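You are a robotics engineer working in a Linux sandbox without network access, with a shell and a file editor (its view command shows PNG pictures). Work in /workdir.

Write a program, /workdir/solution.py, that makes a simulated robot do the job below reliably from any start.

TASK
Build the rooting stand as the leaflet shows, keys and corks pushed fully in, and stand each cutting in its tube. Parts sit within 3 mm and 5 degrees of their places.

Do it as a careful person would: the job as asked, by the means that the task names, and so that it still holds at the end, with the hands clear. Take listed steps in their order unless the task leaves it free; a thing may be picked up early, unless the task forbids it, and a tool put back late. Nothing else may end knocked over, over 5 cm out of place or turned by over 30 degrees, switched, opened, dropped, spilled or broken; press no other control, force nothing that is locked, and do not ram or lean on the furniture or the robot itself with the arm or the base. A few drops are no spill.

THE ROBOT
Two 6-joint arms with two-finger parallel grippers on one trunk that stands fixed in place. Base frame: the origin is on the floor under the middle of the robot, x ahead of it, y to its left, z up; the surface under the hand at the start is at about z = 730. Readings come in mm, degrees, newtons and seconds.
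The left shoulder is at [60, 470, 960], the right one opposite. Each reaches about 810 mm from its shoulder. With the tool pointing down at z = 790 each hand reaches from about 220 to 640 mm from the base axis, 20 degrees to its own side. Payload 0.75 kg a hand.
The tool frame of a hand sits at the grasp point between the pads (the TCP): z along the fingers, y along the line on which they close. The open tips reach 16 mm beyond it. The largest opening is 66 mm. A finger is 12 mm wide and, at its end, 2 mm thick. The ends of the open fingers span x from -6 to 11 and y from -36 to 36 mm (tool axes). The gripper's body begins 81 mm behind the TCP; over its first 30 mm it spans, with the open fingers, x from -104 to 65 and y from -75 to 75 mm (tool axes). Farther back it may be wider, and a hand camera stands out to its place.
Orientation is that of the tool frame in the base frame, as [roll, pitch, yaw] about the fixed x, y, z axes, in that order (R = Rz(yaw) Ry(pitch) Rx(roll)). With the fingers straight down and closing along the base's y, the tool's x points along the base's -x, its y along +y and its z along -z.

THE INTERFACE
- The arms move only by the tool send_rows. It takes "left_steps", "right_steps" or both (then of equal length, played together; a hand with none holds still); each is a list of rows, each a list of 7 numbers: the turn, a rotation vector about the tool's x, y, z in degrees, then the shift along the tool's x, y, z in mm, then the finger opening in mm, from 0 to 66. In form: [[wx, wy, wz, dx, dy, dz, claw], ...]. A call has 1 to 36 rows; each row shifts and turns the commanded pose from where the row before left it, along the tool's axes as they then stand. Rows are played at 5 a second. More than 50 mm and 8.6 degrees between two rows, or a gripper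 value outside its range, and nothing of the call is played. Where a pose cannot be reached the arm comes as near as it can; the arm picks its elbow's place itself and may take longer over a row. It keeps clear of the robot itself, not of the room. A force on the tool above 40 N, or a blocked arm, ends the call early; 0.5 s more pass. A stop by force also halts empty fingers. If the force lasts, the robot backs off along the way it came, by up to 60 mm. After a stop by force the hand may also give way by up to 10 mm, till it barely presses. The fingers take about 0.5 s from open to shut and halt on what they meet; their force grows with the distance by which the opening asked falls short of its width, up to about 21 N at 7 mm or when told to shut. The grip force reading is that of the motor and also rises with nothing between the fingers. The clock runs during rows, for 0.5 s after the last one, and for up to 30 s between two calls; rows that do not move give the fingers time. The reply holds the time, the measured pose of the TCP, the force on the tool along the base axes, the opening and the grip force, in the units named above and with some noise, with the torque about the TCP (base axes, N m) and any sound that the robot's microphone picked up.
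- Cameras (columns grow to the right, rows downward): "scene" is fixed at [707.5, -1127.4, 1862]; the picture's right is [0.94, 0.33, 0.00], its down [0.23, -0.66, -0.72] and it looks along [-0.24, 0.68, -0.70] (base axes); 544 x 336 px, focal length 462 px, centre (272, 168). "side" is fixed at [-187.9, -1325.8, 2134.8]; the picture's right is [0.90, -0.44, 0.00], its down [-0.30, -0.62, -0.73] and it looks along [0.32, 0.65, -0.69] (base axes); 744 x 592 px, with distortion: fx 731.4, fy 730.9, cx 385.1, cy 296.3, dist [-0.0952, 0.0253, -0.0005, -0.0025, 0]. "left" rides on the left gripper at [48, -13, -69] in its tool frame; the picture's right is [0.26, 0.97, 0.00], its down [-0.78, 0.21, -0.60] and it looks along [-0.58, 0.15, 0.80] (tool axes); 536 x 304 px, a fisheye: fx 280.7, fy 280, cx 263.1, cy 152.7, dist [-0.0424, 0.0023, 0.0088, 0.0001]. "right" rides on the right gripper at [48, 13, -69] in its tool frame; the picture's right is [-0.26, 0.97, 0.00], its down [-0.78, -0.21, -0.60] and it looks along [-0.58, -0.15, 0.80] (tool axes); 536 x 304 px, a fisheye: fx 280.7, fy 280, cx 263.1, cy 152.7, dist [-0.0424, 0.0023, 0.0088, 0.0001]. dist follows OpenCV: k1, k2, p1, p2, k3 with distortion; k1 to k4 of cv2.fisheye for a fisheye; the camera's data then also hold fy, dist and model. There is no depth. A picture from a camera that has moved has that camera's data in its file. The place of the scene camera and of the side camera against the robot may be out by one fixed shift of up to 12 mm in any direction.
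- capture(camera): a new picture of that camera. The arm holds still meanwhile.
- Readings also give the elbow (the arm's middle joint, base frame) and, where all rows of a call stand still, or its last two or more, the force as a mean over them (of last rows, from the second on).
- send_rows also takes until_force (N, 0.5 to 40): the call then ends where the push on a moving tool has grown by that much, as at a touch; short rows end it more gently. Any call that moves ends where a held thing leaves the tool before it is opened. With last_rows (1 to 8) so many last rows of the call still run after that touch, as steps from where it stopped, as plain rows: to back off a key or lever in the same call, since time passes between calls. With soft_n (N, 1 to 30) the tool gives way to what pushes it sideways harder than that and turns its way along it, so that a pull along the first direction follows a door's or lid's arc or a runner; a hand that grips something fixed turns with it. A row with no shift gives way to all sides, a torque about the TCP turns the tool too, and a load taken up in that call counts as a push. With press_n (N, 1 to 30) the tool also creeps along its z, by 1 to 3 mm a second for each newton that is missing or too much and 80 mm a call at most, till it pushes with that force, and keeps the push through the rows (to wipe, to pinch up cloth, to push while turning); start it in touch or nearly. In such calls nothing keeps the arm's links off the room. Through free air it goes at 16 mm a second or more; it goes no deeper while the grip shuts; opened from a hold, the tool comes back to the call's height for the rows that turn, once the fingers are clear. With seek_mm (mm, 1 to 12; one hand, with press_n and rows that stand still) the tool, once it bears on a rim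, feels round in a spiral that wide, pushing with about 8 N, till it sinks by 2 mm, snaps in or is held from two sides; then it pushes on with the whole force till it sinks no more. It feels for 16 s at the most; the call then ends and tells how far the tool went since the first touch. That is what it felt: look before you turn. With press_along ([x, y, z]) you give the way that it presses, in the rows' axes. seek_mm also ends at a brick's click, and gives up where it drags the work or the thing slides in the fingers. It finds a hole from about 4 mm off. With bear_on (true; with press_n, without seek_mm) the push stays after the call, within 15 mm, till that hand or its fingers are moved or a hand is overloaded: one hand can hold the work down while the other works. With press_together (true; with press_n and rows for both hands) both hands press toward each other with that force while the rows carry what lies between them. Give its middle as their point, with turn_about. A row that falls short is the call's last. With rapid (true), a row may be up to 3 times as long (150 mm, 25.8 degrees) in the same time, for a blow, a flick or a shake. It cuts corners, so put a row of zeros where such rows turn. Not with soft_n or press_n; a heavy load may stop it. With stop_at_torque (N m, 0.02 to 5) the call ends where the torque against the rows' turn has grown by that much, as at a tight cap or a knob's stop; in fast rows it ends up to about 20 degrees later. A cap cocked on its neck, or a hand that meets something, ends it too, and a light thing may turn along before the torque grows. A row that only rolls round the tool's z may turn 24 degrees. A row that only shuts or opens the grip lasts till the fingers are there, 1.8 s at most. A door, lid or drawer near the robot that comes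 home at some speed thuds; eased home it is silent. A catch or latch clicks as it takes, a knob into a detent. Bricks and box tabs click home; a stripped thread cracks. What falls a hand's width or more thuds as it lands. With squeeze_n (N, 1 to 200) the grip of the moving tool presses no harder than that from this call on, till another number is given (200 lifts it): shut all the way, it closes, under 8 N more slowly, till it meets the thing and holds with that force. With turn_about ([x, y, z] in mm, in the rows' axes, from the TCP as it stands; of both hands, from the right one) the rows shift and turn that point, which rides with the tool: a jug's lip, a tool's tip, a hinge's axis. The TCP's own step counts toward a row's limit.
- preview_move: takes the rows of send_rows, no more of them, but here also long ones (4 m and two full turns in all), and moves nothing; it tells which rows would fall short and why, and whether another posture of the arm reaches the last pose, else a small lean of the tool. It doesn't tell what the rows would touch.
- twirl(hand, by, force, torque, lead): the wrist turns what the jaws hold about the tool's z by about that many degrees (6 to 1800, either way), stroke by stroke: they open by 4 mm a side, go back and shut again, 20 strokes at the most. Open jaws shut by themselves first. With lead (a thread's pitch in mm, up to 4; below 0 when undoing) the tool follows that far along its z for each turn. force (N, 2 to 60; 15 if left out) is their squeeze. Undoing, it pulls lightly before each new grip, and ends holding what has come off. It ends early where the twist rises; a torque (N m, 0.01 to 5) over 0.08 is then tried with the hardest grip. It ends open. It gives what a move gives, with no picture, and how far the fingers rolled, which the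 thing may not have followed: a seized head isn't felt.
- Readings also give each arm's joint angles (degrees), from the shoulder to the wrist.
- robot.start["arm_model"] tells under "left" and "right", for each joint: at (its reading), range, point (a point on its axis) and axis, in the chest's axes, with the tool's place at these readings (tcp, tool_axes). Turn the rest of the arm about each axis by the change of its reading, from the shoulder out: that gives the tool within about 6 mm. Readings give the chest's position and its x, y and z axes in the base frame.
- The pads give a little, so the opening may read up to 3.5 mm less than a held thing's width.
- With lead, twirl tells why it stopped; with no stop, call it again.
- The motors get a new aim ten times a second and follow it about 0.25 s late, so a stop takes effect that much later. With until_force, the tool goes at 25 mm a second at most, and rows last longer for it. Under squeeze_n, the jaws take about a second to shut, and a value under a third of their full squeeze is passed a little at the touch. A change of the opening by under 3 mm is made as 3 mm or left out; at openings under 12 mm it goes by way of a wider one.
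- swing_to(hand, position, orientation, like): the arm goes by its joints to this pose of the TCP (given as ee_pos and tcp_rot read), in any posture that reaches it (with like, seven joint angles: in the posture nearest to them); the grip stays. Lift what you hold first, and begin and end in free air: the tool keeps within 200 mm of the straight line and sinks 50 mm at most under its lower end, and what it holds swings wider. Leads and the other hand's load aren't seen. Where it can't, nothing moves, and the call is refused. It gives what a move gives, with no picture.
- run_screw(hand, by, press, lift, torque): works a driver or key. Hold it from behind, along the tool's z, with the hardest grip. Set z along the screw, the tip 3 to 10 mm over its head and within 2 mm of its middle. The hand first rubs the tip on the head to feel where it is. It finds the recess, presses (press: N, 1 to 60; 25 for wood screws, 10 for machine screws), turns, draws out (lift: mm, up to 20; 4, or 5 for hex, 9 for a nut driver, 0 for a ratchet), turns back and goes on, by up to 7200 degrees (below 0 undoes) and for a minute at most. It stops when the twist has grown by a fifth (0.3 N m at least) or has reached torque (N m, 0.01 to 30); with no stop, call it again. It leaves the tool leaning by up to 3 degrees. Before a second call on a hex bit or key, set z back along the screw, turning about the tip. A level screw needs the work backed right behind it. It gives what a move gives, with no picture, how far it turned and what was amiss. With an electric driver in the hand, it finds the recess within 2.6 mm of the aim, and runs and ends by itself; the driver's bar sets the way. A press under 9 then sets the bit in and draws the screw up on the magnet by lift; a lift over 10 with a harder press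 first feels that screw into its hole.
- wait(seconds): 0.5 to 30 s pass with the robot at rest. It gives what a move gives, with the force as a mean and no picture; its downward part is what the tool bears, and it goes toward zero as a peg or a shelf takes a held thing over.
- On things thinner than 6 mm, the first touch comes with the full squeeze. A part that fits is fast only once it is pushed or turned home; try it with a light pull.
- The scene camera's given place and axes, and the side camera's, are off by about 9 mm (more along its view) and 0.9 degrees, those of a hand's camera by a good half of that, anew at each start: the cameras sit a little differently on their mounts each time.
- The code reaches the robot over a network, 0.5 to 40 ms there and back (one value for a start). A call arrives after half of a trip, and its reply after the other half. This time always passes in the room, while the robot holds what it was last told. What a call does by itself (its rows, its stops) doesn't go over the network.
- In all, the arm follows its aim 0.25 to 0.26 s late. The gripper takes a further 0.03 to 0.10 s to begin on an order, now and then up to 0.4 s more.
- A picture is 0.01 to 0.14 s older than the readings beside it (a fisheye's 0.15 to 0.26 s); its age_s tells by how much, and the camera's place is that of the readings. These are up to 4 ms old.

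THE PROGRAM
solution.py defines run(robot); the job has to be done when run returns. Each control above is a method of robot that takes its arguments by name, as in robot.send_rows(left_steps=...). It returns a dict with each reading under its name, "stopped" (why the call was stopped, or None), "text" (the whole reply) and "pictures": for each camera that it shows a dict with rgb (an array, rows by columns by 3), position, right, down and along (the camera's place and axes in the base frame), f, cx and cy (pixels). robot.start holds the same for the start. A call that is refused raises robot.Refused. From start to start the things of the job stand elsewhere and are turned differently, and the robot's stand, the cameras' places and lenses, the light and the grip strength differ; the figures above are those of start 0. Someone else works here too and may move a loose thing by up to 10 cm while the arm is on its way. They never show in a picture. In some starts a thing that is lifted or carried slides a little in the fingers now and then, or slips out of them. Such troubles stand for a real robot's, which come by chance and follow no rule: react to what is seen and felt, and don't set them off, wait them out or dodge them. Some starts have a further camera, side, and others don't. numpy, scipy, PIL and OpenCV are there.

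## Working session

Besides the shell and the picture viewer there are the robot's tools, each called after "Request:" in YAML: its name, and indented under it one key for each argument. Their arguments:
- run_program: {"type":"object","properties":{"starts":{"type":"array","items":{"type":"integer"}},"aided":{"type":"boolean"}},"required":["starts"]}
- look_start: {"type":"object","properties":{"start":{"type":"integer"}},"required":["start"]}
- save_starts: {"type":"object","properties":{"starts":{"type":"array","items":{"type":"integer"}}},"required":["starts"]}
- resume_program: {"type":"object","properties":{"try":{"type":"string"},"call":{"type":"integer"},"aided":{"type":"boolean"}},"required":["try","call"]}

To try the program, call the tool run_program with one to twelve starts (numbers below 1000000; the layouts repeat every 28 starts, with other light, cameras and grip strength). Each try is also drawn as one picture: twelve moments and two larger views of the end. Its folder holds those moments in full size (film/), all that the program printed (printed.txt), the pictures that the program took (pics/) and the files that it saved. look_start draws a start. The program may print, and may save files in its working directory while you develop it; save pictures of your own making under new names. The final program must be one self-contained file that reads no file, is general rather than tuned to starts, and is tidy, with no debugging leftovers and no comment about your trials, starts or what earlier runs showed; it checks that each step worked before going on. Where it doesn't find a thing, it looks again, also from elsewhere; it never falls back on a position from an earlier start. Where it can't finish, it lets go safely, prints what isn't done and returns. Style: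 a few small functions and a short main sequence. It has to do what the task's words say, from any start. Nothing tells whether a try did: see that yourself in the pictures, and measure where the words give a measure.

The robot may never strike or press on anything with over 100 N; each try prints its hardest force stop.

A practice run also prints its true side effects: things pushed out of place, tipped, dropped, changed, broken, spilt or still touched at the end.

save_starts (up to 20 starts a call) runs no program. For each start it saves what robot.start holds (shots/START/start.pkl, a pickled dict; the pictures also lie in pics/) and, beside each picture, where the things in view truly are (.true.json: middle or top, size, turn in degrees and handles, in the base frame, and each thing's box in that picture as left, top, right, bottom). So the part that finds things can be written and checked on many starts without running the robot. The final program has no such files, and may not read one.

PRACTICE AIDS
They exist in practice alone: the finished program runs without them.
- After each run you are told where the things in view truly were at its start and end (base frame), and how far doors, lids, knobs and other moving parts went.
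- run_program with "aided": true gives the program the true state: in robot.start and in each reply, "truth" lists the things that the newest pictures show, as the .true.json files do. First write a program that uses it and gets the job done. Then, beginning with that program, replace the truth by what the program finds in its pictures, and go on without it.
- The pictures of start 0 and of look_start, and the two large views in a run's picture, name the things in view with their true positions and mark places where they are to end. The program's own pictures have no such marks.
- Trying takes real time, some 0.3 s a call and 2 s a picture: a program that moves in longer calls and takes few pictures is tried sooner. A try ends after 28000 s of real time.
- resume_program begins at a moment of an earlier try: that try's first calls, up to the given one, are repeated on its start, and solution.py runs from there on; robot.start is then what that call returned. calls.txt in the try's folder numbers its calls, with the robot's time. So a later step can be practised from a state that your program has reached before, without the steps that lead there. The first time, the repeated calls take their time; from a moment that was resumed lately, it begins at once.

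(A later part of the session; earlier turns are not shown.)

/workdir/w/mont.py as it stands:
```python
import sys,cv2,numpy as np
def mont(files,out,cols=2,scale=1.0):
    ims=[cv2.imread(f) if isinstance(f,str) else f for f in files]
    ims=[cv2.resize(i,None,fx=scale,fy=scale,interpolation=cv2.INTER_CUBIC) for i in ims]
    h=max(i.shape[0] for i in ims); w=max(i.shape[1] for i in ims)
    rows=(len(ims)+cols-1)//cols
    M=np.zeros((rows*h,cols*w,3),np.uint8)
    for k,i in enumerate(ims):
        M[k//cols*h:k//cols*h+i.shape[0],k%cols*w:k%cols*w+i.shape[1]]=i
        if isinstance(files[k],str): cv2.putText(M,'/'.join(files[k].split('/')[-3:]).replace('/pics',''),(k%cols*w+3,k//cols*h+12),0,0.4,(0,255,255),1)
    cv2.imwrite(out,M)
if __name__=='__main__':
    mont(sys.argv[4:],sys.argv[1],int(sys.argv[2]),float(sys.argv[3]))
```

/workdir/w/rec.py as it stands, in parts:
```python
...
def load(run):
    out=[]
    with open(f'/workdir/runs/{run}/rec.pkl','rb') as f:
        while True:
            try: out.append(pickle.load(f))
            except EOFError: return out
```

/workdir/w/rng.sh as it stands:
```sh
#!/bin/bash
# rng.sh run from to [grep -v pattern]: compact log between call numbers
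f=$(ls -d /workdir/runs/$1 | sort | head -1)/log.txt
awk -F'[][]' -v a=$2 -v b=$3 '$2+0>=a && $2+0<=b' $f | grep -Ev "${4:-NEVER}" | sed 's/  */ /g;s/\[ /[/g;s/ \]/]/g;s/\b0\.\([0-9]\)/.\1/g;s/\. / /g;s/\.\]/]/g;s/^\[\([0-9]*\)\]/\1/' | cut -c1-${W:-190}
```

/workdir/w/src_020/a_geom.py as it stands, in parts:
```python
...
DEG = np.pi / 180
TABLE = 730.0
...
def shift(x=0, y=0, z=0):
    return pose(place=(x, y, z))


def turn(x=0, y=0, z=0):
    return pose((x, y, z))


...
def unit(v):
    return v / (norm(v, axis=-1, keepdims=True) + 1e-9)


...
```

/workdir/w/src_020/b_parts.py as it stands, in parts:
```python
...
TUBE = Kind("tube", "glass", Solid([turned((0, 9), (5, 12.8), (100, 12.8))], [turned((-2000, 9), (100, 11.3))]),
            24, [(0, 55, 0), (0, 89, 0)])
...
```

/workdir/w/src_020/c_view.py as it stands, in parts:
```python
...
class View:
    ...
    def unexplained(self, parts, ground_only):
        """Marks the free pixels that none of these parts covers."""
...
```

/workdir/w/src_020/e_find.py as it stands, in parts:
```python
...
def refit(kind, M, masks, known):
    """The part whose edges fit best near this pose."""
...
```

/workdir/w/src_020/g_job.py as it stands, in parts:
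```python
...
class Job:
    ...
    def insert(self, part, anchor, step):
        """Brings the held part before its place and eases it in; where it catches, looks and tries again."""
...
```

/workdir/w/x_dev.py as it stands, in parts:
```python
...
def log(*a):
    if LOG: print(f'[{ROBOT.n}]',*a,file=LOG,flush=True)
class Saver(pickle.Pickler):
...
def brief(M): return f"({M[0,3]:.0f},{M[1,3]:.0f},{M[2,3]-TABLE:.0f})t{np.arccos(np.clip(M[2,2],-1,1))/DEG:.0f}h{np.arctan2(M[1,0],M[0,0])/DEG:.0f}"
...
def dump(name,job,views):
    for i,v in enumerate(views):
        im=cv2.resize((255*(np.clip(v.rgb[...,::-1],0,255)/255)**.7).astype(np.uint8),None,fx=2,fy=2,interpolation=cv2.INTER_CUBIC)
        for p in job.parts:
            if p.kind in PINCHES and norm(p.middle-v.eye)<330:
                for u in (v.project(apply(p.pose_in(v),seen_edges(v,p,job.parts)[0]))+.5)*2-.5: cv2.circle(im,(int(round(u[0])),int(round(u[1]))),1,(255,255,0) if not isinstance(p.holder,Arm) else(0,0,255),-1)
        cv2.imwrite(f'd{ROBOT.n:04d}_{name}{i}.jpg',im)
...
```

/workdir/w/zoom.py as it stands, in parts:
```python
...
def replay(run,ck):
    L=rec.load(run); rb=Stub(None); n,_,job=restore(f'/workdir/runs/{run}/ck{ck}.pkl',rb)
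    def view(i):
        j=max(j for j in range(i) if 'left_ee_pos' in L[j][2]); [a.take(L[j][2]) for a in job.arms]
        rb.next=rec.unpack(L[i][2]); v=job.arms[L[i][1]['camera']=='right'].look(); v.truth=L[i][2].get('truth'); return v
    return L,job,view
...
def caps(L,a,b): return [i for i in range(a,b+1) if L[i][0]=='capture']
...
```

```bash
cd /workdir; cat src/f_plan.py; cat w/x_dev.py w/y1.py w/zoom.py
```

```text
# ---------------------------------------------------------------- planning

UP = np.array([0, 0, 1.])
PAD = shift(4.5, 0, 8)
BODY = ([(0, y, -97, 18) for y in (-62, -31, 0, 31, 62)] + [(48, y, -85, 21) for y in (-12, 12)]
        + [(-40, 0, -110, 28), (-70, 0, -112, 28), (-94, 0, -118, 28), (0, 0, -128, 26), (0, 0, -165, 35), (0, 0, -200, 33)])
DETOURS = np.radians([(0, -back, bend, 0, 0, 0) for back, bend in ((0, 0), (5, 0), (10, 0), (18, 0), (30, 0), (20, 25), (40, 40))])
MOUNTS = [piece + [60, y, 0] for piece in (box(-112, 112, -93, 93, 0, 158), turned((0, 78), (250, 78))[::4]) for y in (-470, 470)]
PLATFORM = Part(Kind("robot", "", Solid([box(-100, 182, -600, 600, -50, 114), *MOUNTS], step=50)), shift(z=TABLE))

Grasp = namedtuple("Grasp", "tool width opening rank")
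Move = namedtuple("Move", "comfort arm grasp width opening start end")


def finger_spheres():
    """Rows of (x, y, z, radius) that fill one shut finger."""
    rows = []
    for z in (12, 8, 3, -3, -10, -19, -30, -44, -60, -76):
        x0, x1, y0, y1 = (np.interp(z, (-56, -31, 13), v) for v in ((-27, -16, -.5), (29, 18, 9.6), (3.4, 3.4, -.6), (27, 20.5, .2)))
        r = (y1 - y0) / 2
        rows += [(x, y0 + r, z, r) for x in np.linspace(x0 + r, x1 - r, 3)]
    return np.array(rows)


HAND = np.r_[finger_spheres(), finger_spheres() * [1, -1, 1, 1], BODY]
HAND_OPENS = np.outer(np.sign(HAND[:, 1]) * (HAND[:, 2] > -80), [0, .5, 0])


def clearance(centres, radii, obstacles):
    """How far each set of spheres keeps from the table and the obstacles, up to 30 mm. What gives may be brushed."""
    radii = np.broadcast_to(radii, centres.shape[:-1]).ravel()
    points = centres.reshape(-1, 3).T.copy()
    gaps = np.minimum(points[2] - TABLE, 30 + radii)
    low, high = (points - gaps).min(1, initial=np.inf), (points + gaps).max(1, initial=-np.inf)
    for part in obstacles:
        bulk, M = part.kind.bulk, part.pose
        corners = apply(M, bulk.corners)
        if (corners.max(0) > low).all() and (corners.min(0) < high).all():
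            local = M[:3, :3].T @ (points - M[:3, 3:])
            near = np.flatnonzero(np.maximum(bulk.low[:, None] - local, local - bulk.high[:, None]).max(0) < gaps)
            for some in np.split(near, range(1000, len(near), 1000)):
                gap = bulk.distance(local[:, some].T, True) - radii[some]
                if part.give:
                    gap = np.maximum(gap, (gap + np.interp(local[2, some], (60, 130), (0, part.give))) / 4)
                gaps[some] = np.minimum(gaps[some], gap + radii[some])
    return (gaps - radii).reshape(centres.shape[:-1])


def hand_room(side, poses, openings, obstacles):
    """The clearance of the hand and the forearm in each pose; the thin fingertips may come closer than the rest."""
    hand = apply(poses, HAND[:, :3] + np.multiply.outer(openings, HAND_OPENS))
    forearm = apply(tool_pose(side, joints_for(side, poses), 3), np.outer(np.arange(60, 300, 40), UP))
    gaps = clearance(np.concatenate([hand, forearm], 1), np.r_[HAND[:, 3], [34] * 6], obstacles)
    leeway = np.r_[np.interp(HAND[:, 2], (-80, -20, 12), (-6, 0, 4)), [-6] * 6]
    return np.maximum(gaps + leeway, np.minimum(gaps, gaps / 4)).min(-1)


def part_room(kind, poses, obstacles):
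    points = np.concatenate(kind.bulk.frames)
    return clearance(apply(poses, points[::1 + len(points) // 60]), 0, obstacles).min(-1)


def joint_room(side, poses):
    """How many degrees the joints keep from their limits."""
    joints = joints_for(side, poses)
    return np.minimum(joints - JOINT_LOW, JOINT_HIGH - joints).min(-1) / DEG


def retreats(poses):
    """Two ways to draw the open fingers off what they pinch: straight back, or as steeply up as they allow."""
    steep = poses.copy()
    steep[..., :3, 3] += 35 * unit(UP - poses[..., :3, 1] * poses[..., 2:3, 1])
    return np.array([poses @ shift(z=-35), steep])


def comfort(side, poses, openings, ways, obstacles, pinched=()):
    """How well the hand can work at each pose, also when shifted by each way and when drawn back (0 if it can't)."""
    def room_at(stations, wanted):
        room = 30. * (wanted > 0)
        for among, leniency in ((pinched, 1.4), (obstacles, 1)):
            fit = np.flatnonzero(room > 0)
            for some in np.split(fit, range(400, len(fit), 400)):
                room[some] = np.minimum(room[some], leniency * hand_room(side, stations[some], openings[some], among))
        return room

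    stations = np.array([poses, poses @ shift(z=-35), *(shift(*way) @ poses for way in ways)])
    joints = joints_for(side, stations)
    ease = joint_room(side, stations).min(0) * (np.ptp(joints, axis=0).max(-1) < 60 * DEG) * (poses[:, 2, 2] < .1)
    room = room_at(poses, ease)
    back, steep = retreats(poses)
    behind = room_at(back, room)
    room = np.minimum(room, np.maximum(behind, room_at(steep, room * (behind < 4))))
    lean, camera_up = np.arccos(np.clip(-poses[:, 2, 2], -1, 1)), poses[:, 2, 0]
    steadiness = np.interp(joints[0, :, 2] / DEG, (20, 65), (.5, 1))
    return (np.clip(ease / 10, 0, 1) ** .5 * np.clip(room / 10, 0, 1) * np.exp(-lean ** 2 / 2) * steadiness
            * np.interp(camera_up, (-1, -.2), (.3, 1)))


def grasps(kind):
    """Rows of: the tool's pose in a part's frame, the part's width there, the opening before, and a rank."""
    leans = (spin(1, np.arange(36) * 10 * DEG)[:, None] @ circle(2)).reshape(-1, 4, 4) @ inv(PAD)
    leans = leans @ shift(z=-2.5 * (kind is KEY))
    return [Grasp(shift(*point) @ turn(z=angle * DEG) @ lean, width, min(width + gap, 66), .8 if i else 1)
            for i, (point, angle, width) in enumerate(PINCHES[kind]) for gap in (10, 20) for lean in leans]


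def reachings(arms, part, obstacles, ways=(45 * UP,), choice=None):
    """For each arm, each grasp's comfort at the best of the part's like turns, and the part's pose so turned.

    Grasps like those that have missed the part count for less.
    """
    tools, _, openings, ranks = map(np.array, zip(*choice or grasps(part.kind)))
    places, found = part.pose @ part.kind.symmetries, {}
    poses = (places[:, None] @ tools).reshape(-1, 4, 4)
    novelty = np.prod([np.clip(4 * (2 - abs(poses[:, :3, 1] @ M[:3, 1]) - poses[:, :3, 2] @ M[:3, 2]), .1, 1) for M in part.misses], 0)
    for arm in arms:
        values = comfort(arm.side, poses, np.tile(openings, len(places)), ways, obstacles, [Part(part.kind, part.pose)])
        values = (values * novelty).reshape(len(places), -1)
        found[arm] = values.max(0) * ranks, places[values.argmax(0)]
    return found


def odd_grasps(arms, part, obstacles):
    """The best of many grasps that lie at random between the usual ones, for a round part in a tight place."""
    heights, width, rated = [point[2] for point, _, _ in PINCHES[part.kind]], PINCHES[part.kind][0][2], []
    for _ in range(8):
        choice = [Grasp(shift(z=z) @ turn(z=a) @ turn(y=b) @ inv(PAD), width, width + 10, 1)
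                  for z, a, b in RANDOM.uniform((min(heights), 0, 0), (max(heights), 7, 7), (800, 3))]
        found = reachings(arms, part, obstacles, choice=choice)
        rated += zip(np.max([values for values, _ in found.values()], 0), choice)
    return [grasp for _, grasp in sorted(rated, key=lambda r: -r[0])[:40]]


def usable(choice, found):
    """Leaves out the grasps that no arm can use, but for the first."""
    keep = np.r_[0, np.flatnonzero(sum(values for values, _ in found.values()))]
    return [choice[i] for i in keep], {arm: [column[keep] for column in found[arm]] for arm in found}


def best_move(choice, taking, putting):
    """The arm and the grasp that are most comfortable both for taking a part and for putting it down."""
    moves = []
    for arm in taking:
        (first, starts), (second, ends) = taking[arm], putting[arm]
        i = (first * second).argmax()
        moves.append(Move(first[i] * second[i], arm, *choice[i][:3], starts[i], ends[i]))
    return max(moves, key=lambda move: move.comfort)


def free_spots(kind, parts, edge):
    """Poses in which such a part could be let go on the table, on a mat or in a rack, each with how it then rests."""
    def level_at(points):
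        return abs(clearance(points + 12 * UP, 0, parts) - 12).max(-1) < 1.5

    grid = np.array(list(itertools.product(np.arange(edge + 45, 600, 15), np.arange(-300, 400, 15), (TABLE, TABLE + 8))))
    grid = grid[level_at(grid[:, None] + turned((0, 0), (0, 30))[::2])]
    roominess = np.minimum(clearance(grid[:, None] + turned((30, 25), (60, 45))[::4], 0, parts).mean(1), 29)
    places, spots = [], []
    for *focus, leeway in ((430, 20, 30), (350, 250, 30), (350, -200, 30), (400, 150, 30), (400, -100, 8), (330, -60, 8),
                           (450, -60, 8), (470, 100, 15)):
        merit = roominess - norm(grid[:, :2] - focus, axis=1) / leeway - 100 * sum(norm(grid - p, axis=1) < 55 for p in places)
        places += list(grid[np.argsort(-merit)[:1]])
    for place, tilt in itertools.product(places, SET_DOWN.get(kind, [])):
        M = turn(*np.radians(tilt))
        for heading in turn(z=RANDOM.uniform(0, 1)) @ circle(12 if kind is TUBE else 8):
            turns = heading @ M, heading @ min(kind.rests, key=lambda rest: norm(rest - M))
            spot = [shift(*place - [*apply(T, kind.middle)[:2], apply(T, kind.solid.corners)[:, 2].min()]) @ T for T in turns]
            outline = (apply(spot[1], kind.solid.corners) - place) * [1, 1, 0]
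            if level_at(place + outline + 6 * unit(outline)):
                spots.append(spot)
    for mat, hole in itertools.product([p for p in parts if p.kind is RIGHT_MAT], RACK_HOLES.get(kind, [])):
        if part_room(kind, mat.pose[None] @ shift(*hole) @ shift(z=38), parts) > 2:
            spots += [(M, M) for M in mat.pose @ shift(*hole) @ circle(12)[:1 if kind is TUBE else 6]]
    return spots


def stopover(arms, part, putting, spots, obstacles):
    """The best move to one of these spots, counting in how well the part can go on from there, or be turned there."""
    kind, best = part.kind, Move(0, *[None] * 6)
    choice = grasps(kind) + (odd_grasps(arms, part, obstacles) if kind in (TUBE, CORK) else [])
    first, taking = usable(choice, reachings(arms, part, obstacles, choice=choice))
    second, putting = usable(grasps(kind), putting)
    for spot, settled in spots:
        move = best_move(first, taking, reachings(arms, Part(kind, spot), obstacles, choice=first))
        if move.comfort > best.comfort:
            onward = best_move(second, reachings(arms, Part(kind, settled), obstacles, choice=second), putting)
            elbow = max(joints_for(arm.side, shift(*apply(settled, kind.middle)) @ turn(x=np.pi))[2] for arm in arms)
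            prospect = onward.comfort + np.interp(elbow / DEG, (20, 70), (.002, .03))
            merit = move.comfort * prospect * (1 if norm(rotvec(inv(spot) @ settled)) < 10 * DEG else .5)
            best = max(best, move._replace(comfort=merit), key=lambda m: m.comfort)
    return best


def drag(arms, stations, obstacles):
    """The arm and the grasp that are most comfortable for drawing the base through these poses."""
    choice = [grasp._replace(tool=end @ grasp.tool) for end in BASE.symmetries for grasp in grasps(BASE)]
    tools, _, openings, ranks = map(np.array, zip(*choice))
    moves = []
    for arm in arms:
        values = np.min([comfort(arm.side, M @ tools, openings, [], obstacles, [Part(BASE, M)]) for M in stations], 0)
        values *= ranks * (abs(np.diff(joints_for(arm.side, stations[:, None] @ tools), axis=0)).max((0, 2)) < 60 * DEG)
        moves.append(Move(values.max(), arm, *choice[values.argmax()][:3], stations[0], stations[-1]))
    return max(moves, key=lambda move: move.comfort)


def room_with_load(arm, joints, parts):
    """The clearance of the arm and of what it holds, in each of these postures."""
    poses, obstacles = tool_pose(arm.side, joints), [p for p in parts if p.holder is not arm] + arm.partner.body
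    rooms = [part_room(p.kind, poses @ inv(arm.pose) @ p.pose, obstacles) for p in parts if p.holder is arm]
    return np.min([hand_room(arm.side, poses, np.full(len(poses), arm.width), obstacles), *rooms], 0)


def route(arm, joints, parts):
    """Joint angles that lead to the given ones, by such detours as are needed to keep clear, or None."""
    ends, best = np.array([arm.joints, joints]), (-np.inf,)
    usual = sorted(np.array(list(itertools.product(DETOURS, repeat=2))), key=lambda pair: abs(pair).sum())
    for i in range(len(usual) + 150):
        detours = usual[i] if i < len(usual) else best[1] + RANDOM.normal(size=(2, 6)) * np.eye(2)[i % 2, :, None] * 7 * DEG
        vias = np.clip(ends + detours, np.minimum(ends, JOINT_LOW), np.maximum(ends, JOINT_HIGH))
        corners = [ends[0], *vias[np.any(detours, axis=1)], ends[1]]
        path = np.r_[ends[:1], sweep(arm.side, corners, 12)]
        room, places = room_with_load(arm, path, parts), tool_pose(arm.side, path)[:, :3, 3]
        slopes = [room[k] + .2 * norm(places - places[k], axis=1) - 2 for k in (0, -1)]
        spare, floor = (room - np.minimum(np.minimum(*slopes), 18)).min(), min(room[0], 2) - 3
        best = max(best, (spare + 3 * min(room.min() - floor, 0), detours, corners, room.min() > floor), key=lambda b: b[0])
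        if best[0] > -3 * (i >= len(usual)) or room[-1] < floor:
            break
    return sweep(arm.side, best[2]) if best[3] else None


def sightline(place, eyes, blockers):
    """How clear the line from each eye to the place is (0 to 1)."""
    lines = place + (eyes - place)[:, None] * np.linspace(.15, .85, 13)[:, None]
    return np.clip(clearance(lines, 0, blockers).min(1), 0, 8) / 8


def viewpoints(arm, place, beside, distance, count, parts, steep=.85):
    """Joint angles from which the arm's camera sees the place and a point beside it from well apart."""
    leans = spin(1, np.radians([180, 165, 150, 135, 120, 105]))
    turns = shift(*place) @ (circle(16)[:, None, None] @ leans[:, None] @ circle(12)).reshape(-1, 4, 4)
    joints = np.zeros((0, 6))
    for farther in (1, 1.25, 1.5, 1.8):
        if len(joints) < 25:
            poses = turns @ shift(*-apply(arm.mount[0], farther * distance * unit(np.array([0, -.3, 1]))))
            more = joints_for(arm.side, poses[joint_room(arm.side, poses) > 4])
            joints = np.r_[joints, more[room_with_load(arm, more, parts) > 18]]
    cameras = tool_pose(arm.side, joints) @ arm.mount[0]
    eyes, (_, down, ahead) = cameras[:, :3, 3], apply(inv(cameras), [beside])[:, 0].T
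    merit = (sightline(place, eyes, [p for p in parts if not p.covers(place)] + arm.partner.body)
             + .7 * sightline(beside, eyes, arm.partner.body) * (abs(down) < .45 * ahead) + RANDOM.uniform(0, .15, len(eyes)))
    chosen, directions = [arm.joints], unit(eyes - place)
    apart = 1 - 2 * abs(directions[:, 2] - steep)
    for _ in range(min(count, len(joints))):
        i = (merit + apart - .12 * norm(joints - chosen[-1], axis=1)).argmax()
        apart = np.minimum(apart, 1.3 * norm(np.cross(directions, directions[i]), axis=1))
        chosen.append(joints[i])
    return chosen[1:]
import sys,pickle,time,os,io,json,traceback; sys.path.insert(0,'/workdir/w'); import rec
np.set_printoptions(precision=1,suppress=True,linewidth=200)
CFG=json.load(open('/workdir/w/cfg.json'))
KINDS={k.name:k for k in(BASE,WIDE_RAIL,NARROW_RAIL,UPRIGHT,KEY,TUBE,CORK,*CUTTINGS,LEFT_MAT,RIGHT_MAT,TRAY,LEAFLET,GAP,CLUTTER,PLATFORM.kind,HAND_BULK,FOREARM)}
CLASSES={c.__name__:c for c in(Job,Arm,Part,Slack,Step,Move,View)}
LOG=None; T0=time.process_time()
def log(*a):
    if LOG: print(f'[{ROBOT.n}]',*a,file=LOG,flush=True)
class Saver(pickle.Pickler):
    def persistent_id(s,o):
        if isinstance(o,Kind): return 'k'+o.name
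        if isinstance(o,rec.Rec): return 'robot'
        if isinstance(o,type) and o.__name__ in CLASSES: return 'c'+o.__name__
    def reducer_override(s,o):
        if type(o) in(Job,Arm,Part,Slack): return object.__new__,(type(o),),o.__dict__
        if type(o) is View: return object.__new__,(View,),dict(o.__dict__,shades={},rgb=o.rgb.astype(np.float16))
        return NotImplemented
def restore(path,robot):
    class L(pickle.Unpickler):
        def persistent_load(s,i): return robot if i=='robot' else KINDS[i[1:]] if i[0]=='k' else CLASSES[i[1:]]
    return L(open(path,'rb')).load()
def dpose(A,B): D=inv(B)@A; return np.r_[A[:3,3]-B[:3,3],B[:3,:3]@rotvec(D)/DEG]
def brief(M): return f"({M[0,3]:.0f},{M[1,3]:.0f},{M[2,3]-TABLE:.0f})t{np.arccos(np.clip(M[2,2],-1,1))/DEG:.0f}h{np.arctan2(M[1,0],M[0,0])/DEG:.0f}"
def wrap(owner,name,after):
    f=getattr(owner,name) if not isinstance(owner,dict) else owner[name]
    def g(*a,**k):
        r=f(*a,**k); after(r,*a,**k); return r
    owner.__setitem__(name,g) if isinstance(owner,dict) else setattr(owner,name,g)
def said():
    t=ROBOT.last['text']; return ' '.join(l[:160] for l in t.split('\n') if any(w in l.lower() for w in('heard','stopped','reach','click','felt','seek','press')))
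def rel(job,p):
    M=inv(job.base.pose)@p.pose; return f"{M[:3,3]} z{M[:2,2]/DEG} h{np.arctan2(M[1,0],M[0,0])/DEG:.1f}"
def true_rel(p=None):
    T=ROBOT.last.get('truth') or []; b=[t for t in T if t['name']=='stand base']
    if not b: return ''
    B=shift(*b[0]['centre'])@turn(z=b[0]['yaw']*DEG)@shift(z=-10); out='TRUE '
    for t in T:
        c=apply(inv(B),t['centre'])
        if t is not b[0] and (p is None or t['name'].split()[-1] in(p.kind.name.split()[-1],'collar'*(p.kind is CORK)) and norm(np.array(t['centre'])-p.middle)<30+60*(p.kind in CUTTINGS)) and abs(c[0])<150 and abs(c[1])<30: out+=f"{t['name'][-4:]}{c.round()}t{t['tilt']} "
    return out
def true_abs(p):
    T=[t for t in ROBOT.last.get('truth') or [] if t['name'].split()[-1] in(p.kind.name.split()[-1],'collar'*(p.kind is CORK))]
    if not T: return ''
    t=min(T,key=lambda t:norm(t['centre']-p.middle)); return f"TRUE d{(p.middle-t['centre']).round()}t{t.get('tilt')}"
def dump(name,job,views):
    for i,v in enumerate(views):
        im=cv2.resize((255*(np.clip(v.rgb[...,::-1],0,255)/255)**.7).astype(np.uint8),None,fx=2,fy=2,interpolation=cv2.INTER_CUBIC)
        for p in job.parts:
            if p.kind in PINCHES and norm(p.middle-v.eye)<330:
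                for u in (v.project(apply(p.pose_in(v),seen_edges(v,p,job.parts)[0]))+.5)*2-.5: cv2.circle(im,(int(round(u[0])),int(round(u[1]))),1,(255,255,0) if not isinstance(p.holder,Arm) else(0,0,255),-1)
        cv2.imwrite(f'd{ROBOT.n:04d}_{name}{i}.jpg',im)
wrap(Arm,'line',lambda r,a,t,*x,**k: log('  line',dpose(a.pose,t),'F',a.force,'' if r else 'STOP',said()))
wrap(Arm,'grip',lambda r,a,o,**k: log('  grip',o,a.width,said()))
wrap(Job,'travel',lambda r,j,a,q: log('  go' if r else 'NOWAY',a.side,(q/DEG).round(),'err',dpose(a.pose,tool_pose(a.side,q))[:3],said()))
wrap(globals(),'search',lambda r,k,*a,**kw: log('search',k.name,[f'{brief(p.pose)} {p.match:.2f}+{p.likeness:.2f}' for p in r]))
wrap(Job,'locate',lambda r,j,p: (log('located',p.kind.name,brief(p.pose),true_abs(p)),CFG.get('dump') and dump('loc',j,r)))
wrap(Job,'set_aside',lambda r,j,p,*a: log('aside',p.kind.name,brief(p.pose),true_abs(p)))
wrap(Job,'aside',lambda m,j,p,*a: log('plan',f'{m.comfort:.4f}',m.comfort and (m.arm.side,brief(m.end))))
wrap(Job,'take',lambda r,j,p,m,*a: log('took',p.kind.name,f'm{p.match:.2f} comfort {m.comfort:.2f} w{m.width} lean {np.arccos(-m.arm.pose[2,2])/DEG:.0f} {m.arm.side}',brief(p.pose)))
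def _sight(vs,j,p,an,n):
    log('sight',rel(j,p),f'm{p.match:.2f} hand',(inv(p.holder.pose)@p.pose)[:3,3],'base',brief(an.pose),f'{an.match:.2f}',true_rel(p))
    if CFG.get('dump'): dump('sight',j,vs)
wrap(Job,'sight',_sight)
def _check(r,j,p,*a):
    log('checked',f'{r:.1f}',rel(j,p),f'm{p.match:.2f} base {j.base.match:.2f}',true_rel(p))
    if CFG.get('dump'): dump('check',j,LAST[-2:])
import collections; LAST=[]; wrap(Arm,'look',lambda r,a: (LAST.append(r),LAST.__delitem__(slice(0,-4)))); wrap(Job,'check',_check)
wrap(Arm,'send',lambda r,a,aims,**k: ('press_n' in k or 'heard' in ROBOT.last) and log('  pushed' if k else '  heard',brief(a.pose),a.force,said()))
_ren=Arm.renew_aim
def renew(a):
    if not a.aim_known: M=a.pose; _ren(a); log('  renew',a.aim_known,dpose(a.pose,M),said())
Arm.renew_aim=renew
wrap(Job,'look_all_over',lambda r,j,k: log('allover',k.name,[brief(p.pose) for p in r]))
wrap(Job,'track_anchor',lambda r,j,an,v: an.match<.64 and log('  weak anchor',f'{an.match:.2f}',brief(an.pose)))
wrap(globals(),'shows',lambda r,p,*a: r or log('  notshown',p.kind.name,f'{p.match:.2f}',true_rel(p)))
_feel=Job.feel_hold; STAGE=[0,0]
def feel(j):
    if j.held():
        STAGE[1]+=1
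        if STAGE in CFG.get('drop',{}).get(os.getcwd().split('start')[-1],[]):
            p=j.held()[0]; log('DROP',p.kind.name,brief(p.pose),rel(j,p)); a=p.holder; a.grip(min(p.width+14,66)); a.send([a.aim]*3); p.width=2*a.width+1
    _feel(j)
Job.feel_hold=feel
_init=Failed.__init__
Failed.__init__=lambda s,m: (_init(s,m),log('FAIL',m))[0]
def run(robot):
    global LOG,ROBOT
    ROBOT=robot=rec.Rec(robot); LOG=open('log.txt','w')
    if CFG.get('resume'):
        robot.n,first,job=restore('/workdir/runs/'+CFG['resume'],robot)
    else: first,job=0,Job(robot)
    for a in job.arms: a.aim_known=not CFG.get('renew')
    stages=[job.survey,job.move_base]+[lambda s=s: job.fit(s) for s in STEPS]
    try:
        for i in range(first,min(CFG.get('stop',99),len(stages))):
            pickle.dump([(p.kind.name,p.pose) for p in job.parts],open(f'parts{i}.pkl','wb')); log('==== stage',i,f'cpu {time.process_time()-T0:.0f}'); STAGE[:]=i,0; job.attempt(stages[i])
            Saver(open(f'ck{i+1}.pkl','wb')).dump((robot.n,i+1,job)); log('ck',i+1)
    except BaseException: log(traceback.format_exc()); print(traceback.format_exc()[-100:])
    for a in job.arms:
        with suppress(Failed): job.park(a)
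    log('end',true_rel())
exec(open('/workdir/w/zoom.py').read())
# y1.py: raw close pictures
ims=[]
for spec in sys.argv[1:]:
    s,a,b=spec.split(':'); L=rec.load('020_start'+s)
    for i in caps(L,int(a),int(b)):
        p=list(rec.unpack(L[i][2])['pictures'].values())[0]; im=(255*(p['rgb'][...,::-1]/255)**.8).astype(np.uint8).copy(); cv2.putText(im,f'{s}:{i}',(5,15),0,.5,(0,255,255)); ims.append(im)
grid(ims,3)
# zoom.py run name half scale calls... : crops of raw pictures round the true place of a thing
exec(open('/workdir/w/off.py').read()); exec(open('/workdir/w/x_dev.py').read())
def replay(run,ck):
    L=rec.load(run); rb=Stub(None); n,_,job=restore(f'/workdir/runs/{run}/ck{ck}.pkl',rb)
    def view(i):
        j=max(j for j in range(i) if 'left_ee_pos' in L[j][2]); [a.take(L[j][2]) for a in job.arms]
        rb.next=rec.unpack(L[i][2]); v=job.arms[L[i][1]['camera']=='right'].look(); v.truth=L[i][2].get('truth'); return v
    return L,job,view
def grid(ims,cols):
    ims=ims+[0*ims[0]]*(-len(ims)%cols); cv2.imwrite('/workdir/w/a.png',np.vstack([np.hstack(ims[i:i+cols]) for i in range(0,len(ims),cols)]))
def caps(L,a,b): return [i for i in range(a,b+1) if L[i][0]=='capture']
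Part.give,Part.origin,Part.misses=0,None,[]; Arm.sounds,Arm.aim_known=[],True; Job.sounds=[]
ROBOT=types.SimpleNamespace(last={},n=0)
```

```bash
cd /workdir; python3 w/y1.py 72:516:545 && python3 -c "
from PIL import Image; print(Image.open('w/a.png').size)"; sh w/rng.sh 020_start72 500 570 "line|grip" | cut -c1-200
```

```text
(1608, 912)
512 go right [32 49 54 47 74 -153] err [-.2 .1 -2.3] 
514 checked -.3 [51.3 1.2 5.7] z[.7 -.5] h-44.8 m0.79 base .71 TRUE tube[52 0 56]t0 
514 ck 9
514 ==== stage 9 cpu 148
515 go right [-20 -15 100 0 85 0] err [-1.3 .5 -.6] 
517 go left [-34 17 115 -14 37 104] err [-.5 .3 -1.4] 
519 go left [-61 26 106 39 52 161] err [0 -.1 -.9] 
521 go left [-40 28 93 -0 59 162] err [1 .8 -.6] 
522 search tube ['(437,186,14)t91h96 .75+.48']
522 located tube (437,186,14)t91h96 TRUE d[3 -2 0]t90
525 go left [-67 29 123 76 40 -148] err [-1.9 1.1 -2.6] 
530 took tube m0.69 comfort .19 w25.6 lean 42 left (439,185,15)t91h111
532 go left [-46 12 119 -83 21 -78] err [-1 2 .7] 
533 go right [34 54 53 58 91 -20] err [0 .5 1.9] 
535 go right [91 42 76 -63 77 -5] err [.1 -1.5 2.5] 
537 sight [-.2 1.1 98.2] z[.6 .9] h75.3 m0.75 hand [-63.4 1.2 66] base (343,63,0)t0h31 .71 TRUE tube[-1 3 149]t179 
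548 sight [1 .4 69.5] z[-.1 -.2] h74.9 m0.72 hand [-63.1 1.3 66.2] base (343,63,-0)t0h31 .70 TRUE tube[-0 1 120]t180 
558 go right [33 57 55 58 88 -25] err [.1 -1.2 -3.4] 
560 checked -.9 [-.2 -.3 5.1] z[.1 .7] h75.2 m0.72 base .72 TRUE tube[-1 1 56]t180 
560 ck 10
560 ==== stage 10 cpu 153
561 go left [20 -15 100 -0 85 -0] err [-1.2 .4 -2.6] 
562 go right [12 57 48 47 70 27] err [1.9 .5 -.1] 
564 go right [35 61 29 -9 79 66] err [-1.5 3 -.2] 
566 go right [12 65 34 46 76 123] err [2 1 7.7] 
567 search tube ['(592,-139,7)t53h23 .71+.43']
567 located tube (592,-139,7)t53h23 TRUE d[-0 -4 -2]t53
567 plan .0232 ('right', '(475,-71,12)t0h1')
569 go right [29 56 48 0 46 23] err [.2 2.5 .5] 
```

View /workdir/w/a.png

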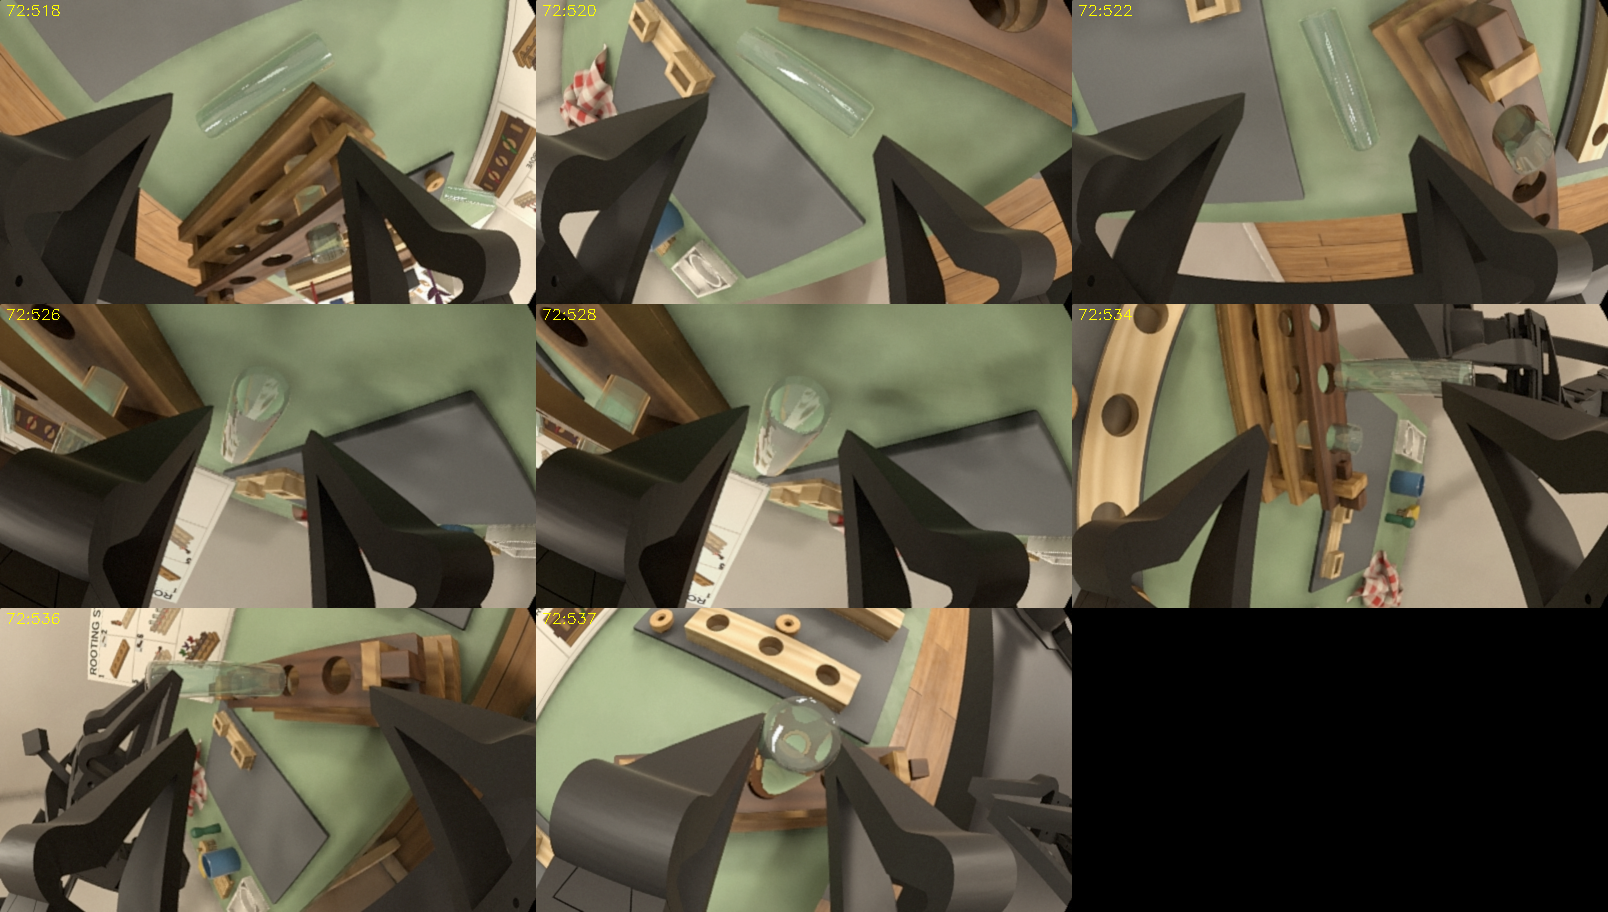

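```bash
cd /workdir; cat w/off.py w/rec.py; python3 - <<'E'
import sys; sys.path.insert(0,'w'); import rec
L=rec.load('020_start72')
for t in L[518][2]['truth']:
    if 'tube' in t['name']: print(t)
for t in L[537][2]['truth']:
    if 'tube' in t['name']: print(t)
E
ls shots | head -50; ls runs | wc -l; du -sh runs; df -h . | tail -1
```

```text
# offline helpers
import sys,pickle,time,types,os,glob; sys.path.insert(0,'/workdir/w')
import rec,build
from mont import mont
exec(compile(build.source(),'solution_src','exec'))
np.set_printoptions(precision=2,suppress=True,linewidth=170)
class Stub:
    def __init__(s,start): s.start=start
    def capture(s,camera): return s.next
KN={'stand base':BASE,'wide rail':WIDE_RAIL,'narrow rail':NARROW_RAIL,'stand upright':UPRIGHT,'tenon key':KEY,'rooting tube':TUBE,'cork collar':CORK,**{k.name:k for k in CUTTINGS}}
def survey_run(s): return sorted(glob.glob(f'/workdir/runs/00[789]_start{s}'))[-1].split('/')[-1]
def load_views(run,n=None):
    L=rec.load(run); robot=Stub(rec.unpack(L[0][2])); arms={s:Arm(robot,s,[]) for s in SHOULDERS}; views=[]; truth={}; arms['left'].partner,arms['right'].partner=arms['right'],arms['left']
    for name,kw,r in L[1:]:
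        if name=='capture':
            robot.next=rec.unpack(r); views.append(arms[kw['camera']].look()); views[-1].truth=r.get('truth')
            for t in r.get('truth') or []: truth[(t['name'],tuple(t['centre']))]=t
            if len(views)==n: break
        elif 'left_ee_pos' in r:
            for a in arms.values(): a.take(r)
    return arms,views,list(truth.values())
def truth_part(t):
    k=KN[t['name']]; c=k.middle if k not in CUTTINGS else (k.bulk.low+k.bulk.high)/2
    return Part(k,shift(*t['centre'])@turn(z=t['yaw']*DEG)@shift(*-c))
def draw(v,parts,scale=2,gamma=.7):
    im=cv2.resize((255*(np.clip(v.rgb[...,::-1],0,255)/255)**gamma).astype(np.uint8),None,fx=scale,fy=scale,interpolation=cv2.INTER_CUBIC)
    for p in parts:
        P,_=seen_edges(v,p,parts)
        for u in (v.project(apply(p.pose_in(v),P))+.5)*scale-.5: cv2.circle(im,(int(round(u[0])),int(round(u[1]))),1 if scale>2 else 0,(255,255,0),-1)
    return im
def crop(v,parts,c,r=45,scale=4):
    im=draw(v,parts,scale); u=(v.project(np.array(c,float))*scale).astype(int); im=cv2.copyMakeBorder(im,*[r*scale]*4,0)
    return im[max(u[1],0):max(u[1],0)+2*r*scale,max(u[0],0):max(u[0],0)+2*r*scale]
def ortho(v,M,xr,yr,ppm=5,gamma=.7,tick=10):
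    x,y=np.meshgrid(np.arange(*xr,1/ppm),np.arange(yr[1],yr[0],-1/ppm)); uv=v.project(apply(M,np.stack([x,y,0*x],-1).reshape(-1,3))).reshape(*x.shape,2).astype(np.float32)
    im=cv2.remap((255*(v.rgb[...,::-1]/255)**gamma).astype(np.uint8),uv[...,0],uv[...,1],cv2.INTER_CUBIC)
    for t in range(int(np.ceil(xr[0]/tick))*tick,int(xr[1]),tick):
        X=int((t-xr[0])*ppm); cv2.line(im,(X,0),(X,8),(255,255,0)); cv2.putText(im,str(t),(X-8,18),0,.3,(255,255,0))
    for t in range(int(np.ceil(yr[0]/tick))*tick,int(yr[1]),tick):
        Y=int((yr[1]-t)*ppm); cv2.line(im,(0,Y),(8,Y),(255,255,0)); cv2.putText(im,str(t),(10,Y+3),0,.3,(255,255,0))
    return im
def calvec(a): return np.r_[[s.x.sum()/DEG for s in a.offsets],a.mount[1].x[:3],a.mount[1].x[3:]/DEG]
def calibrated(s):
    arms,views,truth=load_views(survey_run(s)); c=pickle.load(open(f'/workdir/w/cal_{s}.pkl','rb'))
    for h,a in arms.items():
        for x,y in zip((*a.offsets,a.mount[1]),c['cal'][h]): x.x=y
        learn_colours(a,[v for v in views if v.arm is a])
    for v,x in zip(views,c['hs']): v.hand_slack.x=x; v.update(); v.mask_fingers()
    K={k.name:k for k in(*KN.values(),LEFT_MAT,RIGHT_MAT,LEAFLET,TRAY)}; parts=[Part(K[n],M) for n,M in c['parts']]
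    b=[p for p in parts if p.kind is BASE][0]; d=b.middle-[t for t in truth if t['name']=='stand base'][0]['centre']
    for t in truth: t['centre']=list(t['centre']+d)
    return arms,views,truth,parts
import pickle,time,cv2,numpy as np
def pack(r):
    r=dict(r); r['pictures']={k:dict(p,rgb=cv2.imencode('.png',p['rgb'])[1]) for k,p in (r.get('pictures') or {}).items()}; return r
def unpack(r):
    r=dict(r); r['pictures']={k:dict(p,rgb=cv2.imdecode(p['rgb'],1)) for k,p in r['pictures'].items()}; return r
class Rec:
    def __init__(s,robot): s.robot=robot; s.start=robot.start; s.Refused=robot.Refused; s.f=open('rec.pkl','wb'); s.n=0; s.last=robot.start; s.truth={}; s.log('start',{},robot.start)
    def log(s,name,kw,r): pickle.dump((name,kw,pack(r)),s.f); s.f.flush()
    def __getattr__(s,name):
        def call(**kw):
            r=getattr(s.robot,name)(**kw); s.n+=1; s.log(name,kw,r); s.last=r; return r
        return call
def load(run):
    out=[]
    with open(f'/workdir/runs/{run}/rec.pkl','rb') as f:
        while True:
            try: out.append(pickle.load(f))
            except EOFError: return out
{'name': 'rooting tube', 'centre': [632.0, -135.0, 769.0], 'size': [26.0, 26.0, 100.0], 'yaw': 124.0, 'tilt': 53, 'foot_top_z': [725.0, 814.0]}
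{'name': 'rooting tube', 'centre': [386.0, 177.0, 743.0], 'size': [26.0, 26.0, 100.0], 'yaw': -77.0, 'tilt': 90, 'foot_top_z': [724.0, 761.0]}
{'name': 'rooting tube', 'centre': [387.0, 92.0, 786.0], 'size': [26.0, 26.0, 100.0], 'yaw': 0.0, 'tilt': 0, 'foot_top_z': [736.0, 836.0]}
{'name': 'rooting tube', 'centre': [632.0, -135.0, 769.0], 'size': [26.0, 26.0, 100.0], 'yaw': 124.0, 'tilt': 53, 'foot_top_z': [725.0, 814.0]}
{'name': 'rooting tube', 'centre': [341.0, 67.0, 879.0], 'size': [26.0, 26.0, 100.0], 'yaw': 54.0, 'tilt': 179, 'foot_top_z': [829.0, 929.0]}
{'name': 'rooting tube', 'centre': [387.0, 92.0, 786.0], 'size': [26.0, 26.0, 100.0], 'yaw': 0.0, 'tilt': 0, 'foot_top_z': [736.0, 836.0]}
0
1
10
11
12
13
14
15
16
17
18
19
2
20
21
22
23
24
25
26
27
3
4
5
6
7
8
9
77
6.1G	runs
/dev/vda        252G  7.7G   74G  10% /
```

```bash
cd /workdir; grep -H "located tube" runs/0{1[3-9],20}_*/log.txt | grep -E "t(8[0-9]|9[0-9])h" | sed 's/runs.//; s/.log.txt//' | awk '{print $1,$4,$6}' | column -c 200
```

```text
bash: column: command not found
```

```bash
cd /workdir; grep -H "checked" runs/0{1[3-9],20}_*/log.txt | grep -E "tube\[[-0-9 ]*\]t1[0-9][0-9]" | sed 's/runs.//; s/.log.txt//' | cut -c1-150; ls runs/017_start*/ck1.pkl | wc -l; ls runs
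```

```text
10
002_start1
004_start0
005_start0
005_start5
006_start0
006_start21
007_start1
007_start10
007_start2
007_start3
007_start4
007_start5
007_start6
007_start7
007_start8
007_start9
008_start0
008_start11
008_start12
008_start13
008_start14
008_start15
008_start16
008_start17
008_start18
009_start19
009_start20
009_start21
009_start22
009_start23
009_start24
009_start25
009_start26
009_start27
010_start26
011_start1
011_start11
011_start21
011_start26
012_start11
013_start1
013_start11
013_start21
013_start26
014_start1
014_start11
014_start20
014_start21
014_start26
014_start5
015_start11
016_start11
017_start30
017_start32
017_start34
017_start36
017_start38
017_start40
017_start41
017_start46
017_start50
017_start51
018_start11
019_start11
019_start21
020_start56
020_start59
020_start63
020_start65
020_start70
020_start71
020_start72
020_start73
020_start75
020_start80
020_start81
020_start83
```

```bash
cd /workdir; grep -H "located tube" runs/01[3-9]_*/log.txt runs/020_*/log.txt | grep -E "t(8[0-9]|9[0-9])h" | sed 's/runs.//; s/.log.txt//' | awk '{print $1,$4,$5,$6,$7,$8}'; grep -H "checked" runs/01[3-9]_*/log.txt runs/020_*/log.txt | grep -E "tube\[[-0-9 ]*\]t1[0-9][0-9]" | sed 's/runs.//; s/.log.txt//' | cut -c1-150
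```

```text
017_start30:[485] (618,-233,14)t90h-93 TRUE d[ 4. -15.
017_start30:[525] (534,63,15)t92h158 TRUE d[ 10. -10.
017_start30:[655] (507,-38,11)t90h-15 TRUE d[11. -9. -2.]t90
017_start32:[56] (418,-49,13)t84h133 TRUE d[10. -3. -8.]t74
017_start34:[57] (318,21,14)t91h-0 TRUE d[-4. 2. 1.]t90
017_start36:[656] (474,-26,12)t90h168 TRUE d[10. 0. -1.]t90
017_start41:[56] (382,12,12)t90h179 TRUE d[ 5. 6.
017_start41:[678] (520,134,9)t88h-60 TRUE d[ 6. 11.
017_start46:[504] (529,-9,13)t90h-37 TRUE d[ 4. -0.
017_start46:[544] (372,419,23)t91h-155 TRUE d[2. 0. 1.]t90
017_start46:[629] (386,426,20)t90h22 TRUE d[ 2. 0.
017_start51:[56] (279,-108,14)t91h-163 TRUE d[-3. -3. 0.]t90
017_start51:[101] (373,-18,16)t90h8 TRUE d[ 1. -28.
017_start51:[642] (573,38,10)t87h-22 TRUE d[-3. -4. -1.]t90
020_start65:[618] (625,-323,13)t89h61 TRUE d[ 3. -0.
020_start65:[653] (469,-97,14)t91h100 TRUE d[ 4. -1.
020_start70:[56] (510,-77,30)t95h80 TRUE d[ -2. -28.
020_start70:[487] (637,-44,14)t90h128 TRUE d[-4. 2. 1.]t90
020_start71:[543] (558,-35,13)t90h-79 TRUE d[-0. -4. 1.]t90
020_start72:[56] (287,85,11)t90h-2 TRUE d[ 1. 2.
020_start72:[522] (437,186,14)t91h96 TRUE d[ 3. -2.
020_start73:[56] (329,-146,12)t89h57 TRUE d[ 4. 2.
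020_start75:[56] (335,-24,14)t91h8 TRUE d[ 1. -1.
020_start75:[596] (481,-243,22)t90h-77 TRUE d[-1. -3. 1.]t90
020_start75:[611] (482,-243,22)t91h-69 TRUE d[ 0. -3.
020_start75:[642] (297,-89,15)t92h87 TRUE d[-0. -3. 1.]t90
020_start81:[529] (386,-101,24)t86h-16 TRUE d[ 5. 14.
020_start83:[533] (384,-24,12)t89h-68 TRUE d[-3. 1. -1.]t90
020_start83:[565] (537,2,14)t91h-87 TRUE d[-1. 2. -0.]t90
```

```bash
cd /workdir; cat > w/y2.py <<'E'
exec(open('/workdir/w/zoom.py').read())
# dataset of close views of lying tubes -> w/lying.pkl
import re,subprocess
out=[]
for line in subprocess.getoutput("grep -H 'located tube' runs/017_*/log.txt runs/020_*/log.txt | grep -E 't(8[0-9]|9[0-9])h'").split('\n'):
    run,n,x,y,z,t,h=re.match(r'runs/(.*)/log.txt:\[(\d+)\] located tube \((-?\d+),(-?\d+),(-?\d+)\)t(\d+)h(-?\d+)',line).groups(); n=int(n)
    L,job,view=replay(run,1)
    T=[t for t in L[n][2]['truth'] if 'tube' in t['name']]
    cs=caps(L,n-6,n)[-3:]; views=[view(i) for i in cs]
    foot=np.array([float(x),float(y),float(z)+TABLE]); tt=min(T,key=lambda t:norm(t['centre']-foot))
    if abs(tt['tilt']-90)>4: print(run,n,'not lying',tt['tilt']); continue
    masks={v:v.unexplained([],True) for v in views}
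    # heading from foot to true centre
    best=None
    for a in np.arange(0,360,15)*DEG:
        M=shift(*tt['centre'])@turn(z=a)@turn(y=np.pi/2)@shift(z=-50)
        if M[:3,2]@unit(tt['centre']-foot)<.8: continue
        p=refit(TUBE,M,masks,[]); p=refit(TUBE,p.pose,masks,[])
        if best is None or p.match+p.likeness>best.match+best.likeness: best=p
    print(run,n,brief(best.pose),f'{best.match:.2f}+{best.likeness:.2f}',(best.middle-tt['centre']).round(),flush=True)
    out.append((run,n,best.pose,views))
Saver(open('w/lying.pkl','wb')).dump(out)
E
python3 w/y2.py
```

```text
017_start30 485 (620,-244,12)t90h104 0.53+0.21 [-0.  1. -1.]
017_start30 525 (538,66,12)t89h-40 0.52+0.24 [ 1. -2. -1.]
017_start30 655 (484,-26,14)t94h-78 0.58+0.15 [ 1. -2. -2.]
017_start32 56 not lying 74
017_start34 57 (318,21,14)t91h-41 0.76+0.48 [-4.  2.  1.]
017_start36 656 (469,-27,14)t89h-45 0.64+0.33 [1. 0. 1.]
017_start41 56 (368,5,15)t92h-53 0.52+0.37 [ 0. -2. -0.]
017_start41 678 (520,123,11)t87h-71 0.59+0.28 [2. 0. 1.]
017_start46 504 (530,-11,8)t87h64 0.62+0.48 [ 1.  0. -2.]
017_start46 544 (371,418,19)t88h8 0.72+0.35 [ 2. -1. -0.]
017_start46 629 (386,426,20)t90h27 0.79+0.37 [ 2.  0. -1.]
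017_start51 56 (279,-107,12)t88h39 0.72+0.53 [-2. -2. -0.]
017_start51 101 not lying 74
017_start51 642 (573,42,10)t93h47 0.66+0.47 [ 0.  0. -5.]
020_start65 618 (625,-322,13)t89h-89 0.74+0.60 [ 3. -0.  1.]
020_start65 653 (469,-97,13)t91h73 0.75+0.59 [ 4. -1. -0.]
020_start70 56 not lying 72
020_start70 487 (637,-44,13)t90h126 0.74+0.45 [-4.  2.  1.]
020_start71 543 (558,-35,13)t89h-81 0.66+0.44 [-0. -4.  1.]
020_start72 56 (287,83,12)t90h-179 0.73+0.52 [ 1.  0. -1.]
020_start72 522 (438,186,14)t91h97 0.75+0.48 [ 3. -2.  0.]
020_start73 56 (323,-146,5)t86h85 0.63+0.54 [ 1.  2. -4.]
020_start75 56 (335,-23,15)t91h15 0.71+0.60 [ 1. -0.  1.]
020_start75 596 (483,-242,21)t91h102 0.66+0.36 [ 2. -2. -1.]
020_start75 611 (484,-243,19)t89h132 0.68+0.37 [ 2. -3. -1.]
020_start75 642 (297,-90,14)t88h-84 0.60+0.57 [ 0. -1.  3.]
020_start81 529 not lying 0
020_start83 533 (385,-24,11)t89h-64 0.75+0.51 [-1.  2. -1.]
020_start83 565 (537,2,14)t91h91 0.74+0.50 [-1.  2. -0.]
```

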